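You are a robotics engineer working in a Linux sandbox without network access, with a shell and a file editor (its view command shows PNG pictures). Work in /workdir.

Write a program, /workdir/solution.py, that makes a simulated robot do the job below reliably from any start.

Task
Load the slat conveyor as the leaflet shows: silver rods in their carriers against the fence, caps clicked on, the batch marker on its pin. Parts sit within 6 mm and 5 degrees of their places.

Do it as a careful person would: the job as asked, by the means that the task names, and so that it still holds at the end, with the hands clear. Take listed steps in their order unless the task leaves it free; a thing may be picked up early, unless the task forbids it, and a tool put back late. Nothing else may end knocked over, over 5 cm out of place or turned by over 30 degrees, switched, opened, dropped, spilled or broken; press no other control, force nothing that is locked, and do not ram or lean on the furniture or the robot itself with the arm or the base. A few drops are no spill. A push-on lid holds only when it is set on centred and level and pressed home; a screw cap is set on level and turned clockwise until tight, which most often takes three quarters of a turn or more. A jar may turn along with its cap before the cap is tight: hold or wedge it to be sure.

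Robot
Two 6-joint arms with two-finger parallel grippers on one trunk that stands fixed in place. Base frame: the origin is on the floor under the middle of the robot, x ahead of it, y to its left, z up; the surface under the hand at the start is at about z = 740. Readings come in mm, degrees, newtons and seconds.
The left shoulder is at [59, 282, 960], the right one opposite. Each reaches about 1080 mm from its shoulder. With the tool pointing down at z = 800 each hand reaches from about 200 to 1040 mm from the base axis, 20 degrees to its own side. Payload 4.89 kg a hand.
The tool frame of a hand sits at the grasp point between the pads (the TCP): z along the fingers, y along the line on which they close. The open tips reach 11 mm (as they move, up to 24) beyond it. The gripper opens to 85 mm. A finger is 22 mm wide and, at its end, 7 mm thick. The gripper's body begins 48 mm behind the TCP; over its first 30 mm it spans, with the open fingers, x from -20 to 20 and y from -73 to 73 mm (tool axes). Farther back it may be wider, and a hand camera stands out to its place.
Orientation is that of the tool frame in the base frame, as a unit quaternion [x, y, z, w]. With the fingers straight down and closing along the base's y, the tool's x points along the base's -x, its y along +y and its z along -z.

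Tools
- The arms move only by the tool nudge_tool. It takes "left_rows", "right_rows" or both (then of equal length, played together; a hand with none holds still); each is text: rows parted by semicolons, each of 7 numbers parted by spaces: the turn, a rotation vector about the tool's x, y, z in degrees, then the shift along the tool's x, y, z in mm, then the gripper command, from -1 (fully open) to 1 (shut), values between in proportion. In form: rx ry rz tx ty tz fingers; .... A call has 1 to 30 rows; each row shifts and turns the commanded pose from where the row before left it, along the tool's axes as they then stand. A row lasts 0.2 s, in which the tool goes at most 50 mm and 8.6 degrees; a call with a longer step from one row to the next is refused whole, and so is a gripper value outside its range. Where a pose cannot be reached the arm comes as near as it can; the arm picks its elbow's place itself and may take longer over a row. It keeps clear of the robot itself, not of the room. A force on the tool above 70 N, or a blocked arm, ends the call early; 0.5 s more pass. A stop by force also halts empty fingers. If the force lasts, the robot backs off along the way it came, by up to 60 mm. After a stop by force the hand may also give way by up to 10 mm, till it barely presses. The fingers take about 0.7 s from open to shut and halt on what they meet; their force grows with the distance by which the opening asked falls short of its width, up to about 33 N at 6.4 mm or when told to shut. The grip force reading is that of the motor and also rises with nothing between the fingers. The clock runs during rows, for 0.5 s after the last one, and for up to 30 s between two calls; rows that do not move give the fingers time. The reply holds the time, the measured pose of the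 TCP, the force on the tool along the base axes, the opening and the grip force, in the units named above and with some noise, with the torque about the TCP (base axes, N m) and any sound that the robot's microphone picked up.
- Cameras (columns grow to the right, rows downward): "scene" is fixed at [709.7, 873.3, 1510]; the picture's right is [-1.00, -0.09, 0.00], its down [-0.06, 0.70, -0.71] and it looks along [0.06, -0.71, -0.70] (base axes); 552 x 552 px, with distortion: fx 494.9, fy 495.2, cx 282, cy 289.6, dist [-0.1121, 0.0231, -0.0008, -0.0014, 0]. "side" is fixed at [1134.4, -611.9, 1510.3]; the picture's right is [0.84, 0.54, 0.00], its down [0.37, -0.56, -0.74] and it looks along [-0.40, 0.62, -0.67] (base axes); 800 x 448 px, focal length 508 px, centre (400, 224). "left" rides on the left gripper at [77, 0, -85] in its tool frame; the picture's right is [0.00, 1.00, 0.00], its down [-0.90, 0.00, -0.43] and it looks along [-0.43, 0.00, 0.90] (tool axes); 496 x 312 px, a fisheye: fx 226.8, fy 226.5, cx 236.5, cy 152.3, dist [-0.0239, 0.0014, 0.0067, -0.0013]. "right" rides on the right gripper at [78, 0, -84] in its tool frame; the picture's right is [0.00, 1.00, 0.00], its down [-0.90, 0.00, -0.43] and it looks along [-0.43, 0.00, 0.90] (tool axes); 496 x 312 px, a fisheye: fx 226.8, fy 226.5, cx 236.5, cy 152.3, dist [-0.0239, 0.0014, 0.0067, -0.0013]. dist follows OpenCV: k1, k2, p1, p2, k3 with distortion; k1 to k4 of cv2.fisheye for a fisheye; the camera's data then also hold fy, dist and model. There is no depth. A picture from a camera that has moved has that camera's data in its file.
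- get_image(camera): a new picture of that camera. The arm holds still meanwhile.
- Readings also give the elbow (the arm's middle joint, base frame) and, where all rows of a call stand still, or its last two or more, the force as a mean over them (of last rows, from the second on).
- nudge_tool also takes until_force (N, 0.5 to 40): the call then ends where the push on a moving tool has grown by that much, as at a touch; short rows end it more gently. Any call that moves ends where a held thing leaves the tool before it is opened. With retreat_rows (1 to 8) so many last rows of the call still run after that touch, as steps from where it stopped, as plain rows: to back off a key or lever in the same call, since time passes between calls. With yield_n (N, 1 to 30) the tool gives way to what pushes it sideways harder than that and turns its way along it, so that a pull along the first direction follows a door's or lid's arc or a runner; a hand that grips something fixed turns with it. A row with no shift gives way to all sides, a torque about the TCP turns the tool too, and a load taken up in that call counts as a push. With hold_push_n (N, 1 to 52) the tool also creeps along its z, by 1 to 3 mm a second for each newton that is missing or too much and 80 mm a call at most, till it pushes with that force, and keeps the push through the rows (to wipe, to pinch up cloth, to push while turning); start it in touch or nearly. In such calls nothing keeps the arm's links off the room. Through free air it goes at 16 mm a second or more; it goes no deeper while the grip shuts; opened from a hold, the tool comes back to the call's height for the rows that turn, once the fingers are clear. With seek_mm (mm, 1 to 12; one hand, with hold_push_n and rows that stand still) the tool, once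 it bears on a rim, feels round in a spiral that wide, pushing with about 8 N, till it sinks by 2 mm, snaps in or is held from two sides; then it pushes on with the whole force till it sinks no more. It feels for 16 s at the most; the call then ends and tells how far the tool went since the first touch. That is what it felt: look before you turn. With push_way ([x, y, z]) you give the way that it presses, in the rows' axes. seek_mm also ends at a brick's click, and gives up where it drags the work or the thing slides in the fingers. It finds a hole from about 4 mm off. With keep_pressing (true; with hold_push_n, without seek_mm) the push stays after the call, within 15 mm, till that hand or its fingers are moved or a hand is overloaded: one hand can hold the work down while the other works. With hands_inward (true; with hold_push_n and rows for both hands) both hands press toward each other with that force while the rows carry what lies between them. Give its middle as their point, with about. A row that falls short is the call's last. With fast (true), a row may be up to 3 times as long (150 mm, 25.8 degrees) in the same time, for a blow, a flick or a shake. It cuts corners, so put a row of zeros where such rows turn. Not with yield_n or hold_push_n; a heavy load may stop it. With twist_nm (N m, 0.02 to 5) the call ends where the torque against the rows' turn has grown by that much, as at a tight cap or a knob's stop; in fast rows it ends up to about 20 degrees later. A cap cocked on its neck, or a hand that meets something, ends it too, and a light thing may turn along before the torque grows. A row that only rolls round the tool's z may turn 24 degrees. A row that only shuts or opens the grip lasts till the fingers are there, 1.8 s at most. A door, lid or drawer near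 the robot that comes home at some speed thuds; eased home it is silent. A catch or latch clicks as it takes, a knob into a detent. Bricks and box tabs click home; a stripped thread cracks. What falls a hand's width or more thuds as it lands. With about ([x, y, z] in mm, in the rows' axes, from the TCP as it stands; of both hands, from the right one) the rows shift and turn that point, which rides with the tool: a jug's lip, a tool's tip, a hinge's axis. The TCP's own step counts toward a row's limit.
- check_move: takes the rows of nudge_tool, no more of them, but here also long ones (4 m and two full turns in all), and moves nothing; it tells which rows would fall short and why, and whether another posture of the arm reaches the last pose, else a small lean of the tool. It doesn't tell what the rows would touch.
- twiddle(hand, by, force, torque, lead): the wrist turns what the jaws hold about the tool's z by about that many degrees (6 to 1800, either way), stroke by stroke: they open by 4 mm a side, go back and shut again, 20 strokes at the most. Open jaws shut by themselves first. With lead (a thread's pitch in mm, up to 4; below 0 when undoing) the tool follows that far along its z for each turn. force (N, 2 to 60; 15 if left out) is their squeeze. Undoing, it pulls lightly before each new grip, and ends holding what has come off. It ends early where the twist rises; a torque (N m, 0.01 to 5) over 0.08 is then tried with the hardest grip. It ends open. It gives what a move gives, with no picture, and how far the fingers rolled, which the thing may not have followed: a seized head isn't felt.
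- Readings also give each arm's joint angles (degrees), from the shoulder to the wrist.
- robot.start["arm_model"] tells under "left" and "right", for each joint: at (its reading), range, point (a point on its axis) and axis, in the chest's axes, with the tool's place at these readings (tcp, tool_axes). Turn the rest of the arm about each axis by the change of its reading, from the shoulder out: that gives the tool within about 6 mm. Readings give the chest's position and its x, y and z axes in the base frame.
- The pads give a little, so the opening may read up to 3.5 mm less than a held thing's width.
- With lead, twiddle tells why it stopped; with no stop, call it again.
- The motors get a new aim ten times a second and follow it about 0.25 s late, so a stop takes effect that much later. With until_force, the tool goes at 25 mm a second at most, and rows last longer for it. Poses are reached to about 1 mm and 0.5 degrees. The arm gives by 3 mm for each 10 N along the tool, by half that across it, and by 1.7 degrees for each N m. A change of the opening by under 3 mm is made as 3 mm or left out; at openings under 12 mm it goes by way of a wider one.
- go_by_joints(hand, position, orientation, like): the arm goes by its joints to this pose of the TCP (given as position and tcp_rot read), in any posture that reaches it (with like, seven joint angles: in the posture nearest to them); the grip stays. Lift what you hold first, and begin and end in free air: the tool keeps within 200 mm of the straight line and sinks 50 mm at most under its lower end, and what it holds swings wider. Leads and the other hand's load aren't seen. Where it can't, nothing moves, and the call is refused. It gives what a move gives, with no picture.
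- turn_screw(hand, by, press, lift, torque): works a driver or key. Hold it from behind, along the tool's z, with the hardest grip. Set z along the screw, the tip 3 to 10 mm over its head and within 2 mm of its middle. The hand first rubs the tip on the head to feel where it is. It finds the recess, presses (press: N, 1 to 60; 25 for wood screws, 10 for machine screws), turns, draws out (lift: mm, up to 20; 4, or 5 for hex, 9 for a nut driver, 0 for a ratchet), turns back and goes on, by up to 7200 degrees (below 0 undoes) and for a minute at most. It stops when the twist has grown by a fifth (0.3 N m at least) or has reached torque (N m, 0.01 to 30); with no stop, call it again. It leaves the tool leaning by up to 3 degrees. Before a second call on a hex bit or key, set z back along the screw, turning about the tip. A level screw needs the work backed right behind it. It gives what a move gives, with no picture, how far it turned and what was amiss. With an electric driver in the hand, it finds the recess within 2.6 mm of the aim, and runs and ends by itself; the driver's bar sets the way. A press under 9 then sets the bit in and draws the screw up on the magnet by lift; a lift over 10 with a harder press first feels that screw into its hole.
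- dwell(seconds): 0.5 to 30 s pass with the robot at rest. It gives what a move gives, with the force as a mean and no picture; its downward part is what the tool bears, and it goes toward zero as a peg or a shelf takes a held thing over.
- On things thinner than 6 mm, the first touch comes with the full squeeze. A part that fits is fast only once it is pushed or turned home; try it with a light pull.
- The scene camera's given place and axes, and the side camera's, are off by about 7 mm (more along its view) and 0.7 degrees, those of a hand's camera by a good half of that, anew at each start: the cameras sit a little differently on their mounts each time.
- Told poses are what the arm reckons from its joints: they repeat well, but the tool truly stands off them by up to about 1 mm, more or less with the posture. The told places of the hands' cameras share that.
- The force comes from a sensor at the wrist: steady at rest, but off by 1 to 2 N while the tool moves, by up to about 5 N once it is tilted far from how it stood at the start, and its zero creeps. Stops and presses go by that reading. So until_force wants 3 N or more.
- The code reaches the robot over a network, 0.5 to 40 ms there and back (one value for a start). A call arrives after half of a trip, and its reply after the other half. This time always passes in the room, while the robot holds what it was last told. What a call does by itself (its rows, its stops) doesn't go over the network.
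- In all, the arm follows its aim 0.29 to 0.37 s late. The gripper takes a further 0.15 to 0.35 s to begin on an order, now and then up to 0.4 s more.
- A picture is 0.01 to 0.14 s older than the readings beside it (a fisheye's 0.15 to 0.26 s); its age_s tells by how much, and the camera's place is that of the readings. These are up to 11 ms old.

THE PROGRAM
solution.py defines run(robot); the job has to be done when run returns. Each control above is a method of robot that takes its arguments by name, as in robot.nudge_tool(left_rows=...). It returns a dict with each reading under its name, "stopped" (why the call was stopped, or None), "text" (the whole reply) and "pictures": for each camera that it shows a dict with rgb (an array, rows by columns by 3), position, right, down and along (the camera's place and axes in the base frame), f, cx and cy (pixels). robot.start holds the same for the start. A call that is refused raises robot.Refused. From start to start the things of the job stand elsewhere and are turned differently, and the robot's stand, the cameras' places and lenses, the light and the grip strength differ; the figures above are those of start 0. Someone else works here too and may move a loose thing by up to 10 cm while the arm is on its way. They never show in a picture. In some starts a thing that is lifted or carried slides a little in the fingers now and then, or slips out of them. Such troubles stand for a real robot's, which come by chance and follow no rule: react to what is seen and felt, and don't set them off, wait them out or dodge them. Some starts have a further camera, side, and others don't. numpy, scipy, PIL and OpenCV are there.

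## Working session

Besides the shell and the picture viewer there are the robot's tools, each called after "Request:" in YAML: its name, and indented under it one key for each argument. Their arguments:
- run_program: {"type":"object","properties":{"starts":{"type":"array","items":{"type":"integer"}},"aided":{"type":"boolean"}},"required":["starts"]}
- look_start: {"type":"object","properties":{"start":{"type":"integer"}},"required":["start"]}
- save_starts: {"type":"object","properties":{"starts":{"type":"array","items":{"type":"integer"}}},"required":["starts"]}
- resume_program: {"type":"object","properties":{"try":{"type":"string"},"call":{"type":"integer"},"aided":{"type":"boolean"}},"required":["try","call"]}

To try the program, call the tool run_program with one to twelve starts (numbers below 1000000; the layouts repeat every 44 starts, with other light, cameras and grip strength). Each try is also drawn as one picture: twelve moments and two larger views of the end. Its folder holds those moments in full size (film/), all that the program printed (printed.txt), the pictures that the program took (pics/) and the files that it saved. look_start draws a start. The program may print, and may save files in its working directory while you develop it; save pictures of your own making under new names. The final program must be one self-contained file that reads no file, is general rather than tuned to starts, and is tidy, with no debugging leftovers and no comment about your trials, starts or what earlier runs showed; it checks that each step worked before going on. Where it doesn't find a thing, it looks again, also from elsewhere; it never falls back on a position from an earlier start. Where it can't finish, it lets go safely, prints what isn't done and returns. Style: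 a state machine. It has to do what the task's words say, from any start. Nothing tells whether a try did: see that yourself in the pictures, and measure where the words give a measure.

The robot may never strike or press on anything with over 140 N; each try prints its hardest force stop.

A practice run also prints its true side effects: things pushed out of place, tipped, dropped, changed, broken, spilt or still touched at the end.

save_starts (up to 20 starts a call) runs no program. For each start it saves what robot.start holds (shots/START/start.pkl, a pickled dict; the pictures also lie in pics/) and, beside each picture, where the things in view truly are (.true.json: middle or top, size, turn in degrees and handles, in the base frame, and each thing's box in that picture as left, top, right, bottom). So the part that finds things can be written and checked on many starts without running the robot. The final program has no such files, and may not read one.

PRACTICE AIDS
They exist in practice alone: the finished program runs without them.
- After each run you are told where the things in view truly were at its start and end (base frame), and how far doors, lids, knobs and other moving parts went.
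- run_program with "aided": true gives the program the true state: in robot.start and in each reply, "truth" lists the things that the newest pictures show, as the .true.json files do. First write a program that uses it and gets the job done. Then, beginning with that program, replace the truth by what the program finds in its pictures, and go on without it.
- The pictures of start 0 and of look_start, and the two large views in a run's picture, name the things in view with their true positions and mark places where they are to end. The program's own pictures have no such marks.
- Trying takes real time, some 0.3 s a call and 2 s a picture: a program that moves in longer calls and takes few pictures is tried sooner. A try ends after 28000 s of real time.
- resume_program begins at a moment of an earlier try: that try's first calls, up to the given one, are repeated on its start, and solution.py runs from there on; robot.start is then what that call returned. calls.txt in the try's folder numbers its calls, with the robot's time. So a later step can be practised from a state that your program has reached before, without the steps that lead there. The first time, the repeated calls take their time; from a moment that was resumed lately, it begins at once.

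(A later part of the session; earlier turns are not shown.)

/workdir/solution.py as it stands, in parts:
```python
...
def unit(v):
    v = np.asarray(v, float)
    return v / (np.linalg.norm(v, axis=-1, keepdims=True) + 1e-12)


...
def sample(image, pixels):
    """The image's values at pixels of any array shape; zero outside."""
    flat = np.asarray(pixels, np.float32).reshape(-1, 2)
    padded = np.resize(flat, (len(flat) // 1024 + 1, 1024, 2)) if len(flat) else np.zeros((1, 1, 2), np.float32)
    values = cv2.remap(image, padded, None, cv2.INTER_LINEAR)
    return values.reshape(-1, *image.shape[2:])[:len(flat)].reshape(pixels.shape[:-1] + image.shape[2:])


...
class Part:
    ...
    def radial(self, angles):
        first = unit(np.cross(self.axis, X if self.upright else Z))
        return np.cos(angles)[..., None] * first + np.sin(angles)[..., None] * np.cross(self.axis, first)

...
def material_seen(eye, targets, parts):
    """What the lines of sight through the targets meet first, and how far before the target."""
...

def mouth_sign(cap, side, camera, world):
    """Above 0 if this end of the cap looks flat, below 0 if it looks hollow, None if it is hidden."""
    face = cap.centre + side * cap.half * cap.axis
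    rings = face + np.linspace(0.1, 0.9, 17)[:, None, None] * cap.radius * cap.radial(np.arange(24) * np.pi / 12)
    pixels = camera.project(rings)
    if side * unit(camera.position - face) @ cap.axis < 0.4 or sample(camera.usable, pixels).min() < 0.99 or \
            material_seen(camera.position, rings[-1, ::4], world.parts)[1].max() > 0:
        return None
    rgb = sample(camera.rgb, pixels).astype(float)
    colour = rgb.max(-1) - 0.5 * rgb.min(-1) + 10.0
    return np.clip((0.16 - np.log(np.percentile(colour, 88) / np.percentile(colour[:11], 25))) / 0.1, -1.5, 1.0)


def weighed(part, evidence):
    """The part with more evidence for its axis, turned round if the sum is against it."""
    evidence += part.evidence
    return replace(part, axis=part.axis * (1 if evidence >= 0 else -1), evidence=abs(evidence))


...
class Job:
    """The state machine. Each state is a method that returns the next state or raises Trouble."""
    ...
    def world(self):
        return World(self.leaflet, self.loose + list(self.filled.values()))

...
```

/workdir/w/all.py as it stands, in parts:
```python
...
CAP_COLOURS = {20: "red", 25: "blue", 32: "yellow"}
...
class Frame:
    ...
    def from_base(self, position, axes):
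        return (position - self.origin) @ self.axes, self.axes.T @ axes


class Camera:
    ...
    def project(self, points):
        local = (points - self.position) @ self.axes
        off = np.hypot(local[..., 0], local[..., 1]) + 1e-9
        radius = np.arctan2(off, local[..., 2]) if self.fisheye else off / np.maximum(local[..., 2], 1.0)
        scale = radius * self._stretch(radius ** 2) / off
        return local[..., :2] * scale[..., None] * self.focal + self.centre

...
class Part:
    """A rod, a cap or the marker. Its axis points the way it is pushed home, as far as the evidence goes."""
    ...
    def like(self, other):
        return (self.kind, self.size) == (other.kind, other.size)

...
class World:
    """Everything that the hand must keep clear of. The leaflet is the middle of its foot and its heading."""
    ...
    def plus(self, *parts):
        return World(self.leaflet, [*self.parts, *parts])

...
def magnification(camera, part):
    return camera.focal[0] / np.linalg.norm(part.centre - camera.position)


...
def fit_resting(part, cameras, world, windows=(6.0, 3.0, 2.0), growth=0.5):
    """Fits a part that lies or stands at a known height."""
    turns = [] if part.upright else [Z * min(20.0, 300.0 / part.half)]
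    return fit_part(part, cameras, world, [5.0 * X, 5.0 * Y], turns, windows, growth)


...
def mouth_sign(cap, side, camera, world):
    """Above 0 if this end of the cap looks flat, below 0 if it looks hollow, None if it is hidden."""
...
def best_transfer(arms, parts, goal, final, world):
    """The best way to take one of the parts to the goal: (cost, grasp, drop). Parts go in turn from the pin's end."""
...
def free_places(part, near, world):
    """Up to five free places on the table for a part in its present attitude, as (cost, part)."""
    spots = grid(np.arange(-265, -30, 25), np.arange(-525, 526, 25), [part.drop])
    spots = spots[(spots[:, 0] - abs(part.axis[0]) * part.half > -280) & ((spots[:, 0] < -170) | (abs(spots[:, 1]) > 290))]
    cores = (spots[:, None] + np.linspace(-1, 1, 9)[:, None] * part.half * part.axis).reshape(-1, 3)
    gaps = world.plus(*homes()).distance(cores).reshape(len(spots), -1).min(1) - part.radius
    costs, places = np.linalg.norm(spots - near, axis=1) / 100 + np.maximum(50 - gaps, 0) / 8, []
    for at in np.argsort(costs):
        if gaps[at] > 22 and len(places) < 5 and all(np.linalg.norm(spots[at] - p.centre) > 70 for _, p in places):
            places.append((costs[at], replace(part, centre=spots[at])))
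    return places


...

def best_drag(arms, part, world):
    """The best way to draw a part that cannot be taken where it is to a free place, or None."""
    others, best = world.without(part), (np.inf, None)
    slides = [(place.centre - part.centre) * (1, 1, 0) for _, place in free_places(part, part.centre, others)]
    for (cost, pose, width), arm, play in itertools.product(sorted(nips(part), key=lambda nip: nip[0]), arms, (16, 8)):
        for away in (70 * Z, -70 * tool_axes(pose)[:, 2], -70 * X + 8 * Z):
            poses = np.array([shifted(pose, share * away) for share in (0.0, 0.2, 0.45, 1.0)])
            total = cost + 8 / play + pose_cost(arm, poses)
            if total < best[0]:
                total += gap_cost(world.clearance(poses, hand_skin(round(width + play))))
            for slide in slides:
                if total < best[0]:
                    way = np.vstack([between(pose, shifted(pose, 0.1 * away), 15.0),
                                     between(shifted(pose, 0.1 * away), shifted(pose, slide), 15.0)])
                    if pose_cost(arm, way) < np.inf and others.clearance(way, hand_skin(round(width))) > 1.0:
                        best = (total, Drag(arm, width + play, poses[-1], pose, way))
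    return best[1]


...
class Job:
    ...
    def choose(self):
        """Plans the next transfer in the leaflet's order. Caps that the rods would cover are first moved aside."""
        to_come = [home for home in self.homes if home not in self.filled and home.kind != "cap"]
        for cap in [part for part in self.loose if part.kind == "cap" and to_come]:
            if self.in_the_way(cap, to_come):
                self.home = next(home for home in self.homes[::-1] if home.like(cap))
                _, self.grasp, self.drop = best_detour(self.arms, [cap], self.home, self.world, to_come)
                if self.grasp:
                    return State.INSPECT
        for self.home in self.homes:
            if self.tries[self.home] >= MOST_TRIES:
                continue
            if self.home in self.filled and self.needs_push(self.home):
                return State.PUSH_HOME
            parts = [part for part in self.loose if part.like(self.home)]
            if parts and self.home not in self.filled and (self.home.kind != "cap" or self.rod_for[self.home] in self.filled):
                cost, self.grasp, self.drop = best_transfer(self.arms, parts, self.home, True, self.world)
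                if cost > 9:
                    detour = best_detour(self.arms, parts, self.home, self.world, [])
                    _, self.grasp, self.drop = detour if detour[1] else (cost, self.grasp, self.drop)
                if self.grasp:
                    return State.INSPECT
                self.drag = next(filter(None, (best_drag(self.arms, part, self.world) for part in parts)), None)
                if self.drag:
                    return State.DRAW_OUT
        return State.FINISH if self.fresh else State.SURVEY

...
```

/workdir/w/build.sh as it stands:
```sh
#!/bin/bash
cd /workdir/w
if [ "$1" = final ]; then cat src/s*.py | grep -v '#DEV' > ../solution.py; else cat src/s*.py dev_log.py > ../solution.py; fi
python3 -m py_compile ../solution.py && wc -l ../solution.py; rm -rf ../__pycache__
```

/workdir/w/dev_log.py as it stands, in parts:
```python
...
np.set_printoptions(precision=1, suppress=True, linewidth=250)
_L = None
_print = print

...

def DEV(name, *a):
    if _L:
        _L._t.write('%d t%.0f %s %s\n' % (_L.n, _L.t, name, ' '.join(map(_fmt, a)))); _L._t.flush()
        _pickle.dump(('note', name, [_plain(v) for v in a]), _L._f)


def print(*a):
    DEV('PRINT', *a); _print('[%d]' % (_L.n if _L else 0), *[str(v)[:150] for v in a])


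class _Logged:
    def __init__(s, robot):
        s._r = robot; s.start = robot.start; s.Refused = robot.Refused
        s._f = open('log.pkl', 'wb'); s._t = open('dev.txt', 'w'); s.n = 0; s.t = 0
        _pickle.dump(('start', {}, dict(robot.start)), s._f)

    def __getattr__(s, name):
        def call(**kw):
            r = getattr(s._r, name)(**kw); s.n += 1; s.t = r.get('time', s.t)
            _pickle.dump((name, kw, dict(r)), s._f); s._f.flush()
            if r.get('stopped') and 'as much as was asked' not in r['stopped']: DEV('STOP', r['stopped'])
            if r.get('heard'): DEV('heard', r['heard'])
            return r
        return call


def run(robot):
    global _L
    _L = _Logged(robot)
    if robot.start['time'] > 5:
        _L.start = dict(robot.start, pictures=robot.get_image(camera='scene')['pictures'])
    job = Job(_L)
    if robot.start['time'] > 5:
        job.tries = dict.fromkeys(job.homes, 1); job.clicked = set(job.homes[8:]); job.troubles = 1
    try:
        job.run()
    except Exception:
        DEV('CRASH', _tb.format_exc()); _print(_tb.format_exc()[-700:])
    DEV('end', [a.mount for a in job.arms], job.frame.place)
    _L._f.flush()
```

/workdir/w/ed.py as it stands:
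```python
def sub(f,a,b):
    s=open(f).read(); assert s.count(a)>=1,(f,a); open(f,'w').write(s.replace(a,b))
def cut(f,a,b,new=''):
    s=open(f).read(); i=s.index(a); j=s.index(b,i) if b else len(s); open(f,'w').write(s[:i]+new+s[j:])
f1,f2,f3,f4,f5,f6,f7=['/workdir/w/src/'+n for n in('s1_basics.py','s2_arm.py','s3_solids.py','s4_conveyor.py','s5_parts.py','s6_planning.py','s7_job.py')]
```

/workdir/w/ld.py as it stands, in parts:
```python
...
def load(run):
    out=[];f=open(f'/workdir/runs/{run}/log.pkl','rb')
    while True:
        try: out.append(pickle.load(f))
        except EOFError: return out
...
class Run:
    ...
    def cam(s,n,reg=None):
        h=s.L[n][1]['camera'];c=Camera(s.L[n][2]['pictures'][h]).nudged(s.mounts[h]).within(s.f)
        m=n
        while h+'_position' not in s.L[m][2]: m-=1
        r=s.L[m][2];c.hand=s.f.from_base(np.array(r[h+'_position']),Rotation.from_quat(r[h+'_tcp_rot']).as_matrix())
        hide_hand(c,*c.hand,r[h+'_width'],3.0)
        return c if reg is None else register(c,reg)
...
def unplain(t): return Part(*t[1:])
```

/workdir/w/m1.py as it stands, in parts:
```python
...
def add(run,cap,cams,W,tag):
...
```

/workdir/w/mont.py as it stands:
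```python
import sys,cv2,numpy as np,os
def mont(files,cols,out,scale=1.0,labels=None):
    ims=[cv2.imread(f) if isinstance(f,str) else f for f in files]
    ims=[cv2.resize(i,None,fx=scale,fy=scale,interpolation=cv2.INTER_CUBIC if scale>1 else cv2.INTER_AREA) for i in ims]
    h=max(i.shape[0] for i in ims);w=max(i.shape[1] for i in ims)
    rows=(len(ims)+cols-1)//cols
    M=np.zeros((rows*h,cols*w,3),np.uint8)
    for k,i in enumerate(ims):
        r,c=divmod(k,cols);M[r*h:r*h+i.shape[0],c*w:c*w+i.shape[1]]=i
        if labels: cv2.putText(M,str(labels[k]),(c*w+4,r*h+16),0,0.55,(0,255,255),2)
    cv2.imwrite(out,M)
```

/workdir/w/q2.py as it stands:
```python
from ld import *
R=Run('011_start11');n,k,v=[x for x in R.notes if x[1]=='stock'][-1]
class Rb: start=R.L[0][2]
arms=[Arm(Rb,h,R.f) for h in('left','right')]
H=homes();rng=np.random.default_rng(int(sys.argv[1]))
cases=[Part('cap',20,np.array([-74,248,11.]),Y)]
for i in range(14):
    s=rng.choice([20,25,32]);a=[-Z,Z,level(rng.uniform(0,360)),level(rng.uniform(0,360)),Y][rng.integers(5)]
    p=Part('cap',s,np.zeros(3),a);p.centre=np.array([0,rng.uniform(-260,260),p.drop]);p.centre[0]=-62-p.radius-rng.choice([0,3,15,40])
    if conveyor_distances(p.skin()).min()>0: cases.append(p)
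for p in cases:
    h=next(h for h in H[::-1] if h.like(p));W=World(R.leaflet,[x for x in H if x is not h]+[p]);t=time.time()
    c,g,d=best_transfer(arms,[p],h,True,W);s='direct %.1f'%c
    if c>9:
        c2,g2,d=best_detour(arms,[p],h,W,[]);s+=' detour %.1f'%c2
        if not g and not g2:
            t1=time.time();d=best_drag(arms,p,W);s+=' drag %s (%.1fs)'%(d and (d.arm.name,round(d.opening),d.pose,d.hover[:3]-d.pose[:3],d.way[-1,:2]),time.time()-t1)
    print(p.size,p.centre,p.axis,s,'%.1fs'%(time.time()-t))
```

```bash
cd /workdir/w; cat > m4.py <<'EOF'
from ld import *
R=Run('017_start44');W=World(R.leaflet);ims=[];lab=[]
cap=Part('cap',25,np.array([-219.2,-77.8,9]),Z)
for n in [m for m in range(336,395) if R.L[m][0]=='get_image']:
    c=R.cam(n);f=fit_resting(cap,[c],W)
    if f.quality<.5: continue
    s=mouth_sign(f.part,1,c,W);u,v=c.project(f.part.centre).astype(int);k=int(26*magnification(c,cap))
    if min(u,v)<k: continue
    ims.append(cv2.resize(c.rgb[v-k:v+k,u-k:u+k,::-1],(150,150),interpolation=cv2.INTER_CUBIC));lab.append('%d %s m%.1f'%(n,s if s is None else round(s,1),magnification(c,cap)))
mont(ims[:10],5,'m1.png',1.3,lab[:10])
EOF
python3 m4.py
```

```text
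(no output)
```

View /workdir/w/m1.png

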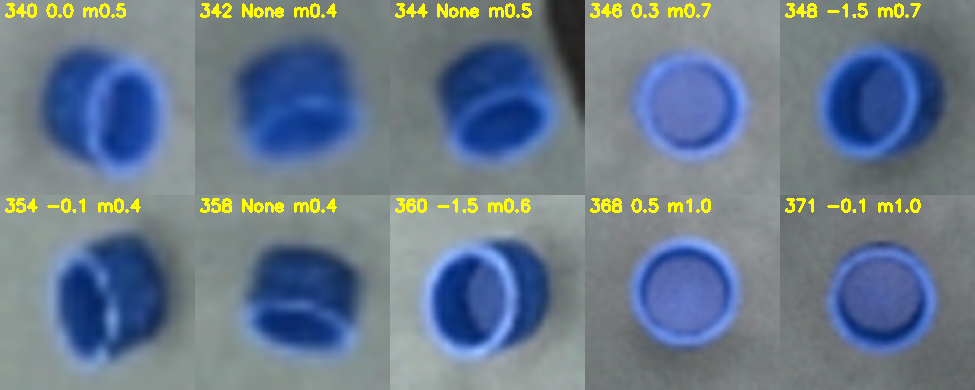

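```bash
cd /workdir/w; cat >> m1.py <<'EOF'
R=Run('017_start44');cap=Part('cap',25,np.array([-219.2,-77.8,9]),Z)
for n in [m for m in range(336,395) if R.L[m][0]=='get_image']:
    c=R.cam(n)
    if fit_resting(cap,[c],World(R.leaflet)).quality>.6: add('017_start44',cap,[c],World(R.leaflet),('x',n))
for run in sorted(glob.glob('/workdir/runs/017_*'))[1:]:
    run=os.path.basename(run);R=Run(run)
    for n,k,v in R.notes:
        if k=='inspect' and v[0][1]=='cap' and v[0][4][2]<-.9 and v[1][2]>.6: add(run,unplain(v[1][1]),[R.cam(n)],World(R.leaflet),('i',n))
pickle.dump(D,open('mouth.pkl','wb'));print(len(D))
EOF
python3 m1.py | tail -1; cat > m2.py <<'EOF'
from ld import *
D=pickle.load(open('mouth.pkl','rb'))
r=np.linspace(.1,1,19)
def feat(d,mode,ro,ri,agg):
    rgb=d[5];col=CAP_COLOURS[d[2]]
    v=np.log(10+(rgb.max(-1) if mode=='max' else rgb.mean(-1) if mode=='mean' else rgb.max(-1)-0.5*rgb.min(-1)))
    o=v[(r>ro[0]-.01)&(r<ro[1]+.01)].max(0);i=v[(r>ri[0]-.01)&(r<ri[1]+.01)].min(0)
    return np.mean(o-i) if agg=='mean' else np.median(o-i)
for mode in('max','mean','mix'):
  for ro,ri in(((.8,.95),(.4,.75)),((.85,.95),(.6,.75))):
   for agg in('mean','med'):
    F=np.array([(d[0],d[1],d[3],d[4],feat(d,mode,ro,ri,agg)) for d in D])
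    print(mode,ro,ri,agg,end=': ')
    for near in (1,0):
        m=(F[:,3]*F[:,2]>0.75)==near
        for op in (0,1):
            x=F[m&(F[:,0]==op),4]
            print('%s%s(%d) %s'%('FN'[near],'CO'[op],len(x),np.percentile(x,[0,10,50] if op else [50,98,100]) if len(x) else ''),end=' ')
    print()
EOF
python3 m2.py
```

```text
777
max (0.8, 0.95) (0.4, 0.75) mean: NC(414) [0.01 0.22 0.34] NO(27) [0.21 0.24 0.46] FC(299) [-0.02  0.12  0.24] FO(37) [0.17 0.29 0.45] 
max (0.8, 0.95) (0.4, 0.75) med: NC(414) [0.01 0.05 0.18] NO(27) [0.18 0.23 0.41] FC(299) [-0.02  0.01  0.08] FO(37) [0.16 0.25 0.38] 
max (0.85, 0.95) (0.6, 0.75) mean: NC(414) [-0.01  0.2   0.32] NO(27) [0.21 0.24 0.39] FC(299) [-0.05  0.1   0.23] FO(37) [0.16 0.23 0.4 ] 
max (0.85, 0.95) (0.6, 0.75) med: NC(414) [-0.01  0.04  0.18] NO(27) [0.18 0.23 0.36] FC(299) [-0.06  0.01  0.08] FO(37) [0.16 0.2  0.36] 
mean (0.8, 0.95) (0.4, 0.75) mean: NC(414) [0.01 0.3  0.44] NO(27) [0.32 0.36 0.62] FC(299) [-0.    0.2   0.38] FO(37) [0.27 0.49 0.62] 
mean (0.8, 0.95) (0.4, 0.75) med: NC(414) [0.01 0.16 0.38] NO(27) [0.3  0.36 0.59] FC(299) [-0.    0.14  0.35] FO(37) [0.25 0.45 0.63] 
mean (0.85, 0.95) (0.6, 0.75) mean: NC(414) [-0.    0.29  0.43] NO(27) [0.32 0.36 0.51] FC(299) [-0.02  0.2   0.36] FO(37) [0.26 0.45 0.59] 
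mean (0.85, 0.95) (0.6, 0.75) med: NC(414) [-0.    0.16  0.38] NO(27) [0.3  0.36 0.54] FC(299) [-0.02  0.13  0.35] FO(37) [0.25 0.42 0.58] 
mix (0.8, 0.95) (0.4, 0.75) mean: NC(414) [0.01 0.19 0.31] NO(27) [0.16 0.19 0.37] FC(299) [-0.03  0.1   0.2 ] FO(37) [0.11 0.16 0.32] 
mix (0.8, 0.95) (0.4, 0.75) med: NC(414) [0.01 0.04 0.09] NO(27) [0.08 0.17 0.35] FC(299) [-0.03  0.02  0.04] FO(37) [-0.03  0.07  0.19] 
mix (0.85, 0.95) (0.6, 0.75) mean: NC(414) [-0.01  0.16  0.28] NO(27) [0.16 0.18 0.33] FC(299) [-0.07  0.06  0.18] FO(37) [0.08 0.12 0.25] 
mix (0.85, 0.95) (0.6, 0.75) med: NC(414) [-0.01  0.03  0.09] NO(27) [0.05 0.17 0.27] FC(299) [-0.08  0.01  0.04] FO(37) [-0.05  0.05  0.15] 
```

```bash
cd /workdir/w; cat > e.py <<'EOF'
from ed import *
cut(f5,'def mouth_sign(','def weighed(','''def mouth_sign(cap, side, camera, world):
    """Above 0 if this end of the cap is flat, below 0 if it has a bright rim round a dark wall, None if it is hidden."""
    face = cap.centre + side * cap.half * cap.axis
    rings = face + np.linspace(0.6, 0.95, 8)[:, None, None] * cap.radius * cap.radial(np.arange(24) * np.pi / 12)
    pixels = camera.project(rings)
    if side * unit(camera.position - face) @ cap.axis < 0.4 or sample(camera.usable, pixels).min() < 0.99 or \\
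            material_seen(camera.position, rings[-1, ::4], world.parts)[1].max() > 0:
        return None
    light = np.log(sample(camera.rgb, pixels).max(-1) + 10.0)
    return np.clip((0.11 - np.median(light[5:].max(0) - light[:4].min(0))) / 0.08, -1.5, 1.0)


''')
sub('dev_log.py','''        def call(**kw):
''','''        def call(**kw):
            key = next((k for k in kw if k.endswith('_rows')), None)
            held = _JOB and _JOB.held
            if key and held and _STATE in ('GRASP', 'CARRY') and s.drops < INJECT_MOST and kw[key].count(';') > 6 and s.rng.random() < INJECT[held.kind]:
                rows = [r.split() for r in kw[key].split(';')]; k = s.rng.integers(3, len(rows) - 2); s.drops += 1
                rows = rows[:k + 4]
                for r in rows[k:]: r[6] = '%.3f' % (1 - 2 * (2 * held.radius + 8) / 85)
                DEV('INJECT', held.name, k)
                plain(**{key: '; '.join(map(' '.join, rows))})
                r = dict(plain(**{key: '0 0 0 0 0 0 1'})); r['stopped'] = 'injected drop'
                return r
            return plain(**kw)

        def plain(**kw):
''')
sub('dev_log.py','_L = None\n','''_L = _JOB = _STATE = None
INJECT, INJECT_MOST = dict(cap=0.0, rod=0.0, marker=0.0), 4
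''')
sub('dev_log.py','''def DEV(name, *a):
''','''def DEV(name, *a):
    global _STATE
    if name == 'state': _STATE = a[0]
''')
sub('dev_log.py','s.n = 0; s.t = 0','s.n = 0; s.t = 0; s.drops = 0\n        s.rng = np.random.default_rng(int(robot.start["pictures"].get("left", {"rgb": np.zeros(1)})["rgb"].sum()))')
sub('dev_log.py','    global _L\n','    global _L, _JOB\n')
sub('dev_log.py','job = Job(_L)','job = _JOB = Job(_L)')
EOF
python3 e.py; cat > inj.sh <<'EOF'
#!/bin/bash
# usage: inj.sh cap rod marker most
cd /workdir/w; ./build.sh; sed -i "s/dict(cap=0.0, rod=0.0, marker=0.0), 4/dict(cap=$1, rod=$2, marker=$3), $4/" ../solution.py; grep "^INJECT" ../solution.py
EOF
chmod +x inj.sh; ./inj.sh 0.25 0 0 5; python3 m3.py; python3 m4.py
```

```text
1983 ../solution.py
INJECT, INJECT_MOST = dict(cap=0.25, rod=0, marker=0), 5
hold 92 None 92 [0. 0. 0. 0. 0.]
survey 84 None 0 [0.7  0.77 0.84 0.89 0.97]
inspect 190 None 0 [0.92 1.   1.   1.   1.  ]
show 95 None 0 [0. 1. 1. 1. 1.]
```

Request:
run_program:
  starts: [56,57,58,59,60,61,62,63]
  aided: true

```text
start 56: the program ran to its end; ended at 1363 s after 726 calls; force stops 0; side effects: rod cap on the floor; picture: runs/018_start56/film.png
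truly, at the start (base frame, mm): medium silver rod middle [745.0, -223.0, 752.0], turned -91.0 degrees; thin silver rod middle [700.0, 572.0, 750.0], turned -119.0 degrees; thick silver rod middle [793.0, 402.0, 756.0], turned 86.0 degrees; thin silver rod middle [708.0, -166.0, 750.0], turned 82.0 degrees; medium silver rod middle [735.0, 476.0, 752.0], turned -92.0 degrees; thick silver rod middle [748.0, -336.0, 756.0], turned 121.0 degrees; thin silver rod middle [741.0, 275.0, 750.0], turned -76.0 degrees; batch marker middle [1047.0, 417.0, 771.0], turned -9.0 degrees; blue rod cap middle [696.0, 152.0, 749.0], turned -175.0 degrees; red rod cap middle [662.0, 7.0, 749.0], turned -41.0 degrees; yellow rod cap middle [755.0, -103.0, 749.0], turned -105.0 degrees; red rod cap middle [625.0, 211.0, 749.0], turned 146.0 degrees; blue rod cap middle [770.0, -27.0, 749.0], turned 43.0 degrees; yellow rod cap middle [773.0, 133.0, 749.0], turned -34.0 degrees; red rod cap middle [722.0, 29.0, 749.0], turned 71.0 degrees
truly, at the end (base frame, mm): medium silver rod middle [876.0, 13.0, 843.0], turned -90.0 degrees; thin silver rod middle [876.0, 186.0, 841.0], turned -90.0 degrees; thick silver rod middle [874.0, 128.0, 847.0], turned -90.0 degrees; thin silver rod middle [875.0, -103.0, 841.0], turned -90.0 degrees; medium silver rod middle [874.0, 245.0, 843.0], turned -90.0 degrees; thick silver rod middle [876.0, -45.0, 847.0], turned -90.0 degrees; thin silver rod middle [876.0, 71.0, 841.0], turned -90.0 degrees; batch marker middle [908.0, 303.0, 846.0], turned -9.0 degrees; blue rod cap middle [791.0, 244.0, 843.0], turned 90.0 degrees; red rod cap middle [520.0, -361.0, 9.0], turned 49.0 degrees; yellow rod cap middle [793.0, -45.0, 847.0], turned 90.0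 degrees; red rod cap middle [793.0, 186.0, 841.0], turned 90.0 degrees; blue rod cap middle [793.0, 13.0, 843.0], turned -90.0 degrees; yellow rod cap middle [791.0, 128.0, 847.0], turned 90.0 degrees; red rod cap middle [792.0, 70.0, 841.0], turned 90.0 degrees
[256] grasp: a move ended early (injected drop)
[347] grasp: a move ended early (injected drop)
[408] carry: a move ended early (injected drop)
[478] carry: a move ended early (injected drop)
[547] grasp: a move ended early (injected drop)
[726] Not done: the red cap 406 mm along from the pin is not home.

start 57: the program ran to its end; ended at 1271 s after 706 calls; force stops 0; side effects: none; picture: runs/018_start57/film.png
truly, at the start (base frame, mm): medium silver rod middle [839.0, -418.0, 752.0], turned -115.0 degrees; thin silver rod middle [747.0, 423.0, 750.0], turned -102.0 degrees; thick silver rod middle [721.0, 260.0, 756.0], turned 85.0 degrees; thin silver rod middle [775.0, -312.0, 750.0], turned 74.0 degrees; medium silver rod middle [711.0, 328.0, 752.0], turned -83.0 degrees; thick silver rod middle [815.0, -535.0, 756.0], turned 80.0 degrees; thin silver rod middle [698.0, 206.0, 750.0], turned -86.0 degrees; batch marker middle [895.0, 348.0, 771.0], turned -25.0 degrees; blue rod cap middle [767.0, 116.0, 749.0], turned 106.0 degrees; red rod cap middle [677.0, -176.0, 749.0], turned 32.0 degrees; yellow rod cap middle [791.0, -101.0, 749.0], turned 153.0 degrees; red rod cap middle [634.0, 94.0, 749.0], turned -154.0 degrees; blue rod cap middle [645.0, -254.0, 749.0], turned -174.0 degrees; yellow rod cap middle [644.0, -12.0, 749.0], turned 73.0 degrees; red rod cap middle [612.0, -73.0, 749.0], turned -35.0 degrees
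truly, at the end (base frame, mm): medium silver rod middle [876.0, -137.0, 843.0], turned -90.0 degrees; thin silver rod middle [876.0, 38.0, 841.0], turned -90.0 degrees; thick silver rod middle [876.0, -22.0, 847.0], turned -90.0 degrees; thin silver rod middle [876.0, -253.0, 841.0], turned -90.0 degrees; medium silver rod middle [876.0, 94.0, 843.0], turned -89.0 degrees; thick silver rod middle [875.0, -196.0, 847.0], turned -90.0 degrees; thin silver rod middle [876.0, -79.0, 841.0], turned -90.0 degrees; batch marker middle [908.0, 153.0, 846.0], turned -25.0 degrees; blue rod cap middle [793.0, -137.0, 843.0], turned 90.0 degrees; red rod cap middle [793.0, -78.0, 841.0], turned 90.0 degrees; yellow rod cap middle [792.0, -196.0, 847.0], turned 90.0 degrees; red rod cap middle [793.0, -253.0, 841.0], turned 90.0 degrees; blue rod cap middle [793.0, 93.0, 843.0], turned -89.0 degrees; yellow rod cap middle [793.0, -21.0, 847.0], turned 90.0 degrees; red rod cap middle [793.0, 37.0, 841.0], turned -90.0 degrees
[274] grasp: a move ended early (injected drop)
[317] carry: a move ended early (injected drop)
[380] grasp: a move ended early (injected drop)
[421] carry: a move ended early (injected drop)
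[500] grasp: a move ended early (injected drop)

start 58: the program ran to its end; ended at 1278 s after 687 calls; force stops 0; side effects: rod cap on the floor; picture: runs/018_start58/film.png
truly, at the start (base frame, mm): medium silver rod middle [777.0, -275.0, 752.0], turned -109.0 degrees; thin silver rod middle [778.0, 574.0, 750.0], turned -88.0 degrees; thick silver rod middle [684.0, 415.0, 756.0], turned 83.0 degrees; thin silver rod middle [676.0, -181.0, 750.0], turned 91.0 degrees; medium silver rod middle [702.0, 481.0, 752.0], turned -93.0 degrees; thick silver rod middle [789.0, -383.0, 756.0], turned 89.0 degrees; thin silver rod middle [647.0, 349.0, 750.0], turned -91.0 degrees; batch marker middle [817.0, 390.0, 771.0], turned -134.0 degrees; blue rod cap middle [630.0, 286.0, 749.0], turned 53.0 degrees; red rod cap middle [595.0, 117.0, 749.0], turned 154.0 degrees; yellow rod cap middle [584.0, -132.0, 749.0], turned 91.0 degrees; red rod cap middle [692.0, 278.0, 749.0], turned 52.0 degrees; blue rod cap middle [663.0, -119.0, 749.0], turned -104.0 degrees; yellow rod cap middle [648.0, 128.0, 749.0], turned -86.0 degrees; red rod cap middle [597.0, 67.0, 749.0], turned 90.0 degrees
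truly, at the end (base frame, mm): medium silver rod middle [825.0, 12.0, 843.0], turned -90.0 degrees; thin silver rod middle [826.0, 187.0, 841.0], turned -90.0 degrees; thick silver rod middle [826.0, 128.0, 847.0], turned -90.0 degrees; thin silver rod middle [825.0, -103.0, 841.0], turned -90.0 degrees; medium silver rod middle [825.0, 245.0, 843.0], turned -90.0 degrees; thick silver rod middle [826.0, -46.0, 847.0], turned -90.0 degrees; thin silver rod middle [826.0, 70.0, 841.0], turned -89.0 degrees; batch marker middle [857.0, 303.0, 846.0], turned -43.0 degrees; blue rod cap middle [742.0, 245.0, 843.0], turned 90.0 degrees; red rod cap middle [743.0, 69.0, 841.0], turned 91.0 degrees; yellow rod cap middle [743.0, -46.0, 847.0], turned 90.0 degrees; red rod cap middle [743.0, 187.0, 841.0], turned -90.0 degrees; blue rod cap middle [742.0, 12.0, 843.0], turned -90.0 degrees; yellow rod cap middle [743.0, 128.0, 847.0], turned -90.0 degrees
[283] grasp: a move ended early (injected drop)
[347] grasp: a move ended early (injected drop)
[386] grasp: a move ended early (stopped in row 8 (left hand): the held thing left the tool; the commanded pose is now the measured one)
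[494] grasp: a move ended early (injected drop)
[536] grasp: a move ended early (injected drop)
[589] inspect: the red cap is no longer where it was
[629] carry: a move ended early (injected drop)
[687] Not done: the red cap 406 mm along from the pin is not home.

start 59: the program ran to its end; ended at 1261 s after 686 calls; force stops 0; side effects: rod cap on the floor; picture: runs/018_start59/film.png
truly, at the start (base frame, mm): medium silver rod middle [745.0, -338.0, 752.0], turned -88.0 degrees; thin silver rod middle [855.0, 510.0, 750.0], turned -103.0 degrees; thick silver rod middle [745.0, 308.0, 756.0], turned 85.0 degrees; thin silver rod middle [758.0, -285.0, 750.0], turned 85.0 degrees; medium silver rod middle [757.0, 383.0, 752.0], turned -87.0 degrees; thick silver rod middle [831.0, -444.0, 756.0], turned 125.0 degrees; thin silver rod middle [720.0, 231.0, 750.0], turned -90.0 degrees; batch marker middle [1066.0, 314.0, 771.0], turned -133.0 degrees; blue rod cap middle [752.0, 82.0, 749.0], turned -4.0 degrees; red rod cap middle [674.0, -124.0, 749.0], turned -32.0 degrees; yellow rod cap middle [727.0, -85.0, 749.0], turned 162.0 degrees; red rod cap middle [674.0, 75.0, 749.0], turned -38.0 degrees; blue rod cap middle [646.0, -174.0, 749.0], turned 152.0 degrees; yellow rod cap middle [765.0, 15.0, 749.0], turned -7.0 degrees; red rod cap middle [643.0, 122.0, 749.0], turned -145.0 degrees
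truly, at the end (base frame, mm): medium silver rod middle [876.0, -88.0, 843.0], turned -90.0 degrees; thin silver rod middle [875.0, 87.0, 841.0], turned -90.0 degrees; thick silver rod middle [875.0, 29.0, 847.0], turned -90.0 degrees; thin silver rod middle [876.0, -202.0, 841.0], turned -90.0 degrees; medium silver rod middle [874.0, 145.0, 843.0], turned -90.0 degrees; thick silver rod middle [875.0, -145.0, 847.0], turned -90.0 degrees; thin silver rod middle [875.0, -30.0, 841.0], turned -90.0 degrees; batch marker middle [907.0, 203.0, 846.0], turned -133.0 degrees; blue rod cap middle [791.0, 144.0, 843.0], turned 90.0 degrees; red rod cap middle [793.0, -202.0, 841.0], turned -90.0 degrees; yellow rod cap middle [-1514.0, -108.0, 17.0], turned 173.0 degrees; red rod cap middle [792.0, -30.0, 841.0], turned -90.0 degrees; blue rod cap middle [793.0, -87.0, 843.0], turned 90.0 degrees; yellow rod cap middle [792.0, 29.0, 847.0], turned 90.0 degrees; red rod cap middle [792.0, 87.0, 841.0], turned -90.0 degrees
[258] carry: a move ended early (injected drop)
[349] carry: a move ended early (injected drop)
[416] grasp: a move ended early (injected drop)
[552] grasp: a move ended early (injected drop)
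[686] Not done: the yellow cap 348 mm along from the pin is not home.

start 60: the program ran to its end; ended at 1554 s after 788 calls; force stops 0; side effects: none; picture: runs/018_start60/film.png
truly, at the start (base frame, mm): medium silver rod middle [723.0, -361.0, 752.0], turned -112.0 degrees; thin silver rod middle [655.0, 449.0, 750.0], turned -64.0 degrees; thick silver rod middle [707.0, 306.0, 756.0], turned 83.0 degrees; thin silver rod middle [708.0, -265.0, 750.0], turned 84.0 degrees; medium silver rod middle [692.0, 368.0, 752.0], turned -87.0 degrees; thick silver rod middle [764.0, -454.0, 756.0], turned 89.0 degrees; thin silver rod middle [679.0, 246.0, 750.0], turned -89.0 degrees; batch marker middle [863.0, 310.0, 771.0], turned -77.0 degrees; blue rod cap middle [698.0, 106.0, 749.0], turned 75.0 degrees; red rod cap middle [657.0, -164.0, 749.0], turned -68.0 degrees; yellow rod cap middle [678.0, -94.0, 749.0], turned 83.0 degrees; red rod cap middle [582.0, 62.0, 749.0], turned -154.0 degrees; blue rod cap middle [693.0, -3.0, 749.0], turned 164.0 degrees; yellow rod cap middle [636.0, 10.0, 749.0], turned 21.0 degrees; red rod cap middle [578.0, -99.0, 749.0], turned 154.0 degrees
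truly, at the end (base frame, mm): medium silver rod middle [826.0, -87.0, 843.0], turned -90.0 degrees; thin silver rod middle [826.0, 87.0, 841.0], turned -91.0 degrees; thick silver rod middle [826.0, 29.0, 847.0], turned -90.0 degrees; thin silver rod middle [826.0, -203.0, 841.0], turned -90.0 degrees; medium silver rod middle [826.0, 145.0, 843.0], turned -90.0 degrees; thick silver rod middle [826.0, -146.0, 847.0], turned -90.0 degrees; thin silver rod middle [826.0, -29.0, 841.0], turned -90.0 degrees; batch marker middle [858.0, 203.0, 846.0], turned -17.0 degrees; blue rod cap middle [743.0, 145.0, 843.0], turned -90.0 degrees; red rod cap middle [743.0, 89.0, 841.0], turned 89.0 degrees; yellow rod cap middle [743.0, -146.0, 847.0], turned -90.0 degrees; red rod cap middle [743.0, -28.0, 841.0], turned -90.0 degrees; blue rod cap middle [743.0, -87.0, 843.0], turned 90.0 degrees; yellow rod cap middle [743.0, 29.0, 847.0], turned -90.0 degrees; red rod cap middle [743.0, -204.0, 841.0], turned 90.0 degrees
[279] carry: a move ended early (injected drop)
[320] carry: a move ended early (injected drop)
[402] carry: a move ended early (injected drop)
[488] carry: a move ended early (injected drop)
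[687] grasp: a move ended early (injected drop)

start 61: the program ran to its end; ended at 929 s after 516 calls; force stops 0; side effects: none; picture: runs/018_start61/film.png
truly, at the start (base frame, mm): medium silver rod middle [812.0, -345.0, 752.0], turned -90.0 degrees; thin silver rod middle [813.0, 503.0, 750.0], turned -118.0 degrees; thick silver rod middle [703.0, 302.0, 756.0], turned 88.0 degrees; thin silver rod middle [763.0, -231.0, 750.0], turned 117.0 degrees; medium silver rod middle [805.0, 376.0, 752.0], turned -91.0 degrees; thick silver rod middle [723.0, -427.0, 756.0], turned 66.0 degrees; thin silver rod middle [733.0, 223.0, 750.0], turned -96.0 degrees; batch marker middle [851.0, 307.0, 771.0], turned 69.0 degrees; blue rod cap middle [729.0, 75.0, 749.0], turned 105.0 degrees; red rod cap middle [643.0, 70.0, 749.0], turned 64.0 degrees; yellow rod cap middle [635.0, -200.0, 749.0], turned -91.0 degrees; red rod cap middle [632.0, 158.0, 749.0], turned 51.0 degrees; blue rod cap middle [666.0, -120.0, 749.0], turned -18.0 degrees; yellow rod cap middle [753.0, -65.0, 749.0], turned -168.0 degrees; red rod cap middle [632.0, -39.0, 749.0], turned -70.0 degrees
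truly, at the end (base frame, mm): medium silver rod middle [874.0, -87.0, 843.0], turned -90.0 degrees; thin silver rod middle [876.0, 87.0, 841.0], turned -90.0 degrees; thick silver rod middle [874.0, 29.0, 847.0], turned -90.0 degrees; thin silver rod middle [875.0, -204.0, 841.0], turned -90.0 degrees; medium silver rod middle [875.0, 146.0, 843.0], turned -90.0 degrees; thick silver rod middle [874.0, -145.0, 847.0], turned -90.0 degrees; thin silver rod middle [876.0, -30.0, 841.0], turned -90.0 degrees; batch marker middle [908.0, 203.0, 846.0], turned 129.0 degrees; blue rod cap middle [792.0, 146.0, 843.0], turned -90.0 degrees; red rod cap middle [793.0, -30.0, 841.0], turned 90.0 degrees; yellow rod cap middle [791.0, 30.0, 847.0], turned -90.0 degrees; red rod cap middle [793.0, 87.0, 841.0], turned 90.0 degrees; blue rod cap middle [791.0, -87.0, 843.0], turned -90.0 degrees; yellow rod cap middle [791.0, -145.0, 847.0], turned -90.0 degrees; red rod cap middle [792.0, -204.0, 841.0], turned -90.0 degrees
[270] grasp: a move ended early (injected drop)
[409] carry: a move ended early (injected drop)

start 62: the program ran to its end; ended at 1256 s after 684 calls; force stops 0; side effects: none; picture: runs/018_start62/film.png
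truly, at the start (base frame, mm): medium silver rod middle [665.0, -278.0, 752.0], turned -90.0 degrees; thin silver rod middle [686.0, 531.0, 750.0], turned -55.0 degrees; thick silver rod middle [656.0, 355.0, 756.0], turned 87.0 degrees; thin silver rod middle [752.0, -221.0, 750.0], turned 90.0 degrees; medium silver rod middle [651.0, 424.0, 752.0], turned -89.0 degrees; thick silver rod middle [714.0, -358.0, 756.0], turned 80.0 degrees; thin silver rod middle [655.0, 296.0, 750.0], turned -92.0 degrees; batch marker middle [898.0, 361.0, 771.0], turned -152.0 degrees; blue rod cap middle [675.0, 107.0, 749.0], turned -66.0 degrees; red rod cap middle [564.0, 99.0, 749.0], turned 91.0 degrees; yellow rod cap middle [625.0, -129.0, 749.0], turned -4.0 degrees; red rod cap middle [725.0, 109.0, 749.0], turned 102.0 degrees; blue rod cap middle [628.0, -61.0, 749.0], turned 178.0 degrees; yellow rod cap middle [758.0, -10.0, 749.0], turned -95.0 degrees; red rod cap middle [696.0, 53.0, 749.0], turned -167.0 degrees
truly, at the end (base frame, mm): medium silver rod middle [826.0, -37.0, 843.0], turned -90.0 degrees; thin silver rod middle [826.0, 137.0, 841.0], turned -90.0 degrees; thick silver rod middle [826.0, 78.0, 847.0], turned -90.0 degrees; thin silver rod middle [826.0, -153.0, 841.0], turned -90.0 degrees; medium silver rod middle [826.0, 195.0, 843.0], turned -90.0 degrees; thick silver rod middle [826.0, -95.0, 847.0], turned -90.0 degrees; thin silver rod middle [826.0, 21.0, 841.0], turned -90.0 degrees; batch marker middle [858.0, 253.0, 846.0], turned -92.0 degrees; blue rod cap middle [743.0, 195.0, 843.0], turned 90.0 degrees; red rod cap middle [743.0, -153.0, 841.0], turned -90.0 degrees; yellow rod cap middle [743.0, -95.0, 847.0], turned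 -90.0 degrees; red rod cap middle [743.0, 136.0, 841.0], turned 90.0 degrees; blue rod cap middle [743.0, -36.0, 843.0], turned 89.0 degrees; yellow rod cap middle [743.0, 78.0, 847.0], turned 90.0 degrees; red rod cap middle [743.0, 21.0, 841.0], turned -90.0 degrees
[280] grasp: a move ended early (injected drop)
[349] carry: a move ended early (injected drop)
[415] grasp: a move ended early (injected drop)
[459] grasp: a move ended early (injected drop)
[528] carry: a move ended early (injected drop)

start 63: the program ran to its end; ended at 1307 s after 692 calls; force stops 0; side effects: none; picture: runs/018_start63/film.png
truly, at the start (base frame, mm): medium silver rod middle [782.0, -348.0, 752.0], turned -100.0 degrees; thin silver rod middle [735.0, 482.0, 750.0], turned -70.0 degrees; thick silver rod middle [680.0, 304.0, 756.0], turned 94.0 degrees; thin silver rod middle [727.0, -274.0, 750.0], turned 84.0 degrees; medium silver rod middle [662.0, 384.0, 752.0], turned -88.0 degrees; thick silver rod middle [729.0, -440.0, 756.0], turned 112.0 degrees; thin silver rod middle [705.0, 237.0, 750.0], turned -85.0 degrees; batch marker middle [884.0, 342.0, 771.0], turned -137.0 degrees; blue rod cap middle [661.0, -12.0, 749.0], turned -139.0 degrees; red rod cap middle [652.0, -88.0, 749.0], turned 70.0 degrees; yellow rod cap middle [606.0, -186.0, 749.0], turned -129.0 degrees; red rod cap middle [639.0, 167.0, 749.0], turned 77.0 degrees; blue rod cap middle [715.0, 9.0, 749.0], turned 39.0 degrees; yellow rod cap middle [670.0, 80.0, 749.0], turned 81.0 degrees; red rod cap middle [587.0, -134.0, 749.0], turned -95.0 degrees
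truly, at the end (base frame, mm): medium silver rod middle [826.0, -87.0, 843.0], turned -90.0 degrees; thin silver rod middle [826.0, 86.0, 841.0], turned -90.0 degrees; thick silver rod middle [823.0, 29.0, 847.0], turned -90.0 degrees; thin silver rod middle [826.0, -203.0, 841.0], turned -90.0 degrees; medium silver rod middle [823.0, 145.0, 843.0], turned -90.0 degrees; thick silver rod middle [826.0, -145.0, 847.0], turned -90.0 degrees; thin silver rod middle [826.0, -29.0, 841.0], turned -90.0 degrees; batch marker middle [858.0, 203.0, 846.0], turned -137.0 degrees; blue rod cap middle [740.0, 145.0, 843.0], turned -90.0 degrees; red rod cap middle [743.0, -29.0, 841.0], turned 90.0 degrees; yellow rod cap middle [743.0, -145.0, 847.0], turned -90.0 degrees; red rod cap middle [743.0, -203.0, 841.0], turned 90.0 degrees; blue rod cap middle [743.0, -87.0, 843.0], turned -90.0 degrees; yellow rod cap middle [740.0, 29.0, 847.0], turned -90.0 degrees; red rod cap middle [743.0, 86.0, 841.0], turned -90.0 degrees
[287] carry: a move ended early (injected drop)
[376] grasp: a move ended early (injected drop)
[466] carry: a move ended early (injected drop)
[507] grasp: a move ended early (injected drop)
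[610] carry: a move ended early (injected drop)
```

```bash
cd /workdir/w; cat > a8.py <<'EOF'
# usage: a8.py runs -> for each drop: where the hand was, where the part was seen next
from ld import *
for run in sys.argv[1:]:
    R=Run(run);print('==',run)
    for i,(n,k,v) in enumerate(R.notes):
        if k=='PRINT' and ('injected' in v[0] or 'left the tool' in v[0]):
            pl=[x for x in R.notes[:i] if x[1]=='plan'][-1][2];h=pl[1];p=unplain(pl[2]);r=R.L[n][2]
            pos,ax=R.f.from_base(np.array(r[h+'_position']),Rotation.from_quat(r[h+'_tcp_rot']).as_matrix())
            before=[unplain(q) for q in [x for x in R.notes[:i] if x[1]=='stock'][-1][2][2]]
            after=[unplain(q) for q in [x for x in R.notes[i:] if x[1]=='stock'][0][2][2]]
            new=[q for q in after if q.like(p) and not any(b.like(q) and np.linalg.norm(b.centre-q.centre)<3 and b is not None and np.linalg.norm(b.centre-p.centre)>5 for b in before)]
            print(n,v[0][:5],'nat' if 'tool' in v[0] else 'inj',p.name,p.centre.round(),'hand',pos.round(),'->',[(q.centre.round().tolist(),q.axis.round(1).tolist(),round(q.evidence,1)) for q in new])
        elif k=='plan' and not v[5][3]: print('   ',n,'detour',unplain(v[2]).name,v[2][3].round(),v[2][4].round(1),'->',v[5][1][3],v[5][1][4].round(1))
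        elif k=='drag' or (k=='PRINT'): print('   ',n,k,str(v)[:100])
EOF
python3 a8.py 018_start56 018_start58 018_start59 018_start60
```

```text
== 018_start56
    28 detour yellow cap [-135.   33.    9.] [ 0.  0. -1.] -> [-265.    0.    9.] [-0. -0. -1.]
256 grasp inj blue cap [-212.   52.    9.] hand [-208.   58.  118.] -> [([-205.0, 47.0, 9.0], [0.0, 0.0, -1.0], np.float64(1.5))]
347 grasp inj yellow cap [-264.   -0.    9.] hand [-258.   -0.  118.] -> [([-261.0, -12.0, 9.0], [0.0, 0.0, -1.0], np.float64(1.4))]
408 carry inj red cap [-246.  -93.    9.] hand [-175.  -34.  111.] -> []
478 carry inj red cap [-186.  -72.    9.] hand [-170.  -29.  111.] -> [([-99.0, -33.0, 11.0], [-1.0, 0.0, -0.0], np.float64(1.4))]
    535 detour red cap [-99. -33.  11.] [-1.  0. -0.] -> [-265.  -25.   11.] [0.5 0.9 0. ]
547 grasp inj red cap [-99. -33.  11.] hand [-165.  -31.   97.] -> [([-82.0, -23.0, 9.0], [0.0, 0.0, -1.0], np.float64(1.5))]
    726 PRINT ['Not done: the red cap 406 mm along from the pin is not home.']
== 018_start58
283 grasp inj yellow cap [-210.   28.    9.] hand [-214.   18.   89.] -> [([-208.0, 27.0, 9.0], [0.0, 0.0, -1.0], np.float64(1.4))]
347 grasp inj red cap [-263.   17.    9.] hand [-257.   21.  104.] -> [([-263.0, 25.0, 9.0], [0.0, 0.0, -1.0], np.float64(1.4))]
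386 grasp nat red cap [-263.   25.    9.] hand [-255.   25.   90.] -> [([-261.0, 25.0, 9.0], [0.0, 0.0, -1.0], np.float64(1.4))]
494 grasp inj red cap [-261.  -33.    9.] hand [-253.  -33.   89.] -> [([-261.0, -33.0, 9.0], [0.0, 0.0, -1.0], np.float64(1.4))]
536 grasp inj red cap [-261.  -33.    9.] hand [-253.  -32.  118.] -> [([-243.0, -67.0, 9.0], [-0.0, -0.0, 1.0], np.float64(0.6))]
    565 detour red cap [-243.  -67.    9.] [-0. -0.  1.] -> [-240.  -75.   11.] [0.5 0.9 0. ]
    589 PRINT ['inspect: the red cap is no longer where it was']
629 carry inj red cap [-246.  -71.   11.] hand [-141. -203.  119.] -> []
    687 PRINT ['Not done: the red cap 406 mm along from the pin is not home.']
== 018_start59
    179 detour 20 mm rod [-151. -285.   10.] [-1.   0.1  0. ] -> [-140. -400.   10.] [1. 0. 0.]
258 carry inj blue cap [-156.   83.    9.] hand [-206.  127.  113.] -> [([-266.0, 190.0, 9.0], [0.0, 0.0, -1.0], np.float64(1.4))]
349 carry inj yellow cap [-182.  -85.    9.] hand [-170.   30.  116.] -> []
416 grasp inj yellow cap [-143.   16.    9.] hand [-155.   16.  117.] -> [([-143.0, 15.0, 9.0], [0.0, 0.0, -1.0], np.float64(1.6))]
552 grasp inj red cap [-234. -124.    9.] hand [-226. -123.  104.] -> [([-234.0, -112.0, 9.0], [0.0, 0.0, -1.0], np.float64(1.6))]
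    686 PRINT ['Not done: the yellow cap 348 mm along from the pin is not home.']
== 018_start60
    177 detour 20 mm rod [-151. -264.   10.] [-1.   0.1  0. ] -> [-140. -400.   10.] [1. 0. 0.]
279 carry inj red cap [-276.   62.    9.] hand [-219.   74.  114.] -> [([-172.0, 64.0, 9.0], [-0.0, -0.0, 1.0], np.float64(0.7))]
320 carry inj red cap [-280.  -99.    9.] hand [-187.   56.  110.] -> [([-73.0, -37.0, 11.0], [0.4, 0.9, 0.0], np.float64(0.5))]
    390 detour red cap [-172.   64.    9.] [-0. -0.  1.] -> [-240.   25.   11.] [0.5 0.9 0. ]
402 carry inj red cap [-172.   64.    9.] hand [-256.   45.   95.] -> [([-257.0, -6.0, 11.0], [0.5, 0.9, 0.0], np.float64(0.5))]
488 carry inj yellow cap [-181.  -94.    9.] hand [-178. -116.  117.] -> [([-157.0, -10.0, 9.0], [-0.0, -0.0, 1.0], np.float64(0.8))]
    517 detour yellow cap [-157.  -10.    9.] [-0. -0.  1.] -> [-265.    0.   17.] [0.5 0.9 0. ]
    562 drag ['right', np.float64(41.679359772480105), array([-145.43,  -36.62,   67.13,  180.  ,  -54.  ]), arra
    597 drag ['right', np.float64(34.62448554980388), array([-190.06,  -24.44,   99.71,    0.  ,   20.  ]), array
    633 detour red cap [-188.  -25.   11.] [ 0.1 -1.  -0. ] -> [-190.  -25.    9.] [-0. -0. -1.]
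    636 drag ['right', np.float64(34.21246102740186), array([-187.68,  -25.73,  100.65,    0.  ,    0.  ]), array
687 grasp inj red cap [-194.  -24.   11.] hand [-194.  -32.  118.] -> [([-203.0, 25.0, 9.0], [-0.0, -0.0, 1.0], np.float64(0.7))]
    716 detour red cap [-203.   25.    9.] [-0. -0.  1.] -> [-265.  150.   11.] [0.5 0.9 0. ]
```

```bash
cd /workdir/w; cat > e.py <<'EOF'
from ed import *
sub(f6,'''    costs, places = np.linalg.norm(spots - near, axis=1) / 100 + np.maximum(50 - gaps, 0) / 8, []
''','''    costs, places = np.linalg.norm(spots - near, axis=1) / 100 + np.maximum(50 - gaps, 0) / 8, []
    costs += np.maximum(-215 - spots[:, 0], 0) / 25 * abs(part.axis[1]) + np.maximum(abs(spots[:, 1]) - 450, 0) / 100
''')
sub(f6,'''np.linalg.norm(spots[at] - p.centre) > 70 for _, p in places''','''np.linalg.norm(spots[at] - p.centre) > 45 for _, p in places''')
sub(f6,'''len(places) < 5 and''','''len(places) < 6 and''')
sub(f6,'Up to five free','A few free')
sub(f6,'''def best_drag(arms, part, world):''','''def best_drag(arms, part, home, world):''')
sub(f6,'''    slides = [(place.centre - part.centre) * (1, 1, 0) for _, place in free_places(part, part.centre, others)]
''','''    places = [place for _, place in free_places(part, part.centre, others)]
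    places.sort(key=lambda place: min(best_transfer(arms, [place], home, True, others.plus(place))[0], 20.0))
    slides = [(place.centre - part.centre) * (1, 1, 0) for place in places]
''')
sub(f7,'''                self.drag = next(filter(None, (best_drag(self.arms, part, self.world) for part in parts)), None)
''','''                drags = (best_drag(self.arms, part, self.home, self.world) for part in parts)
                self.drag = next(filter(None, drags), None)
''')
sub('q2.py','best_drag(arms,p,W)','best_drag(arms,p,h,W)')
EOF
python3 e.py; python3 q2.py 1 | cut -c1-230 | grep drag | sed 's/array//g'; ./inj.sh 0 0.17 0.45 4
```

```text
20 [-74. 248.  11.] [0. 1. 0.] direct inf detour inf drag ('left', 34, ([-91.13, 248.  ,  35.18,   0.  ,  44.  ]), ([-48.63,   0.  ,  50.35]), ([-82.13, 350.  ])) (2.1s) 8.2s
25 [-75.5 233.3  13.5] [ 0.95 -0.31  0.  ] direct inf detour inf drag ('left', 47, ([-88.62, 233.3 ,  27.62,   0.  ,  44.  ]), ([ 0.,  0., 70.]), ([-153.12,  300.  ])) (1.6s) 6.2s
32 [-79.   -50.38  17.  ] [0. 1. 0.] direct inf detour inf drag ('left', 34, ([ -94.9 ,  -50.38,   28.55, -180.  ,  -54.  ]), ([-56.63,  -0.  ,  41.14]), ([-205.9, -200. ])) (4.7s) 13.9s
32 [-79.    75.77  17.  ] [0. 1. 0.] direct inf detour inf drag ('right', 34, ([-94.9 ,  75.77,  28.55, 180.  , -54.  ]), ([-56.63,   0.  ,  41.14]), ([-205.9,   75. ])) (4.4s) 13.0s
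1987 ../solution.py
INJECT, INJECT_MOST = dict(cap=0, rod=0.17, marker=0.45), 4
```

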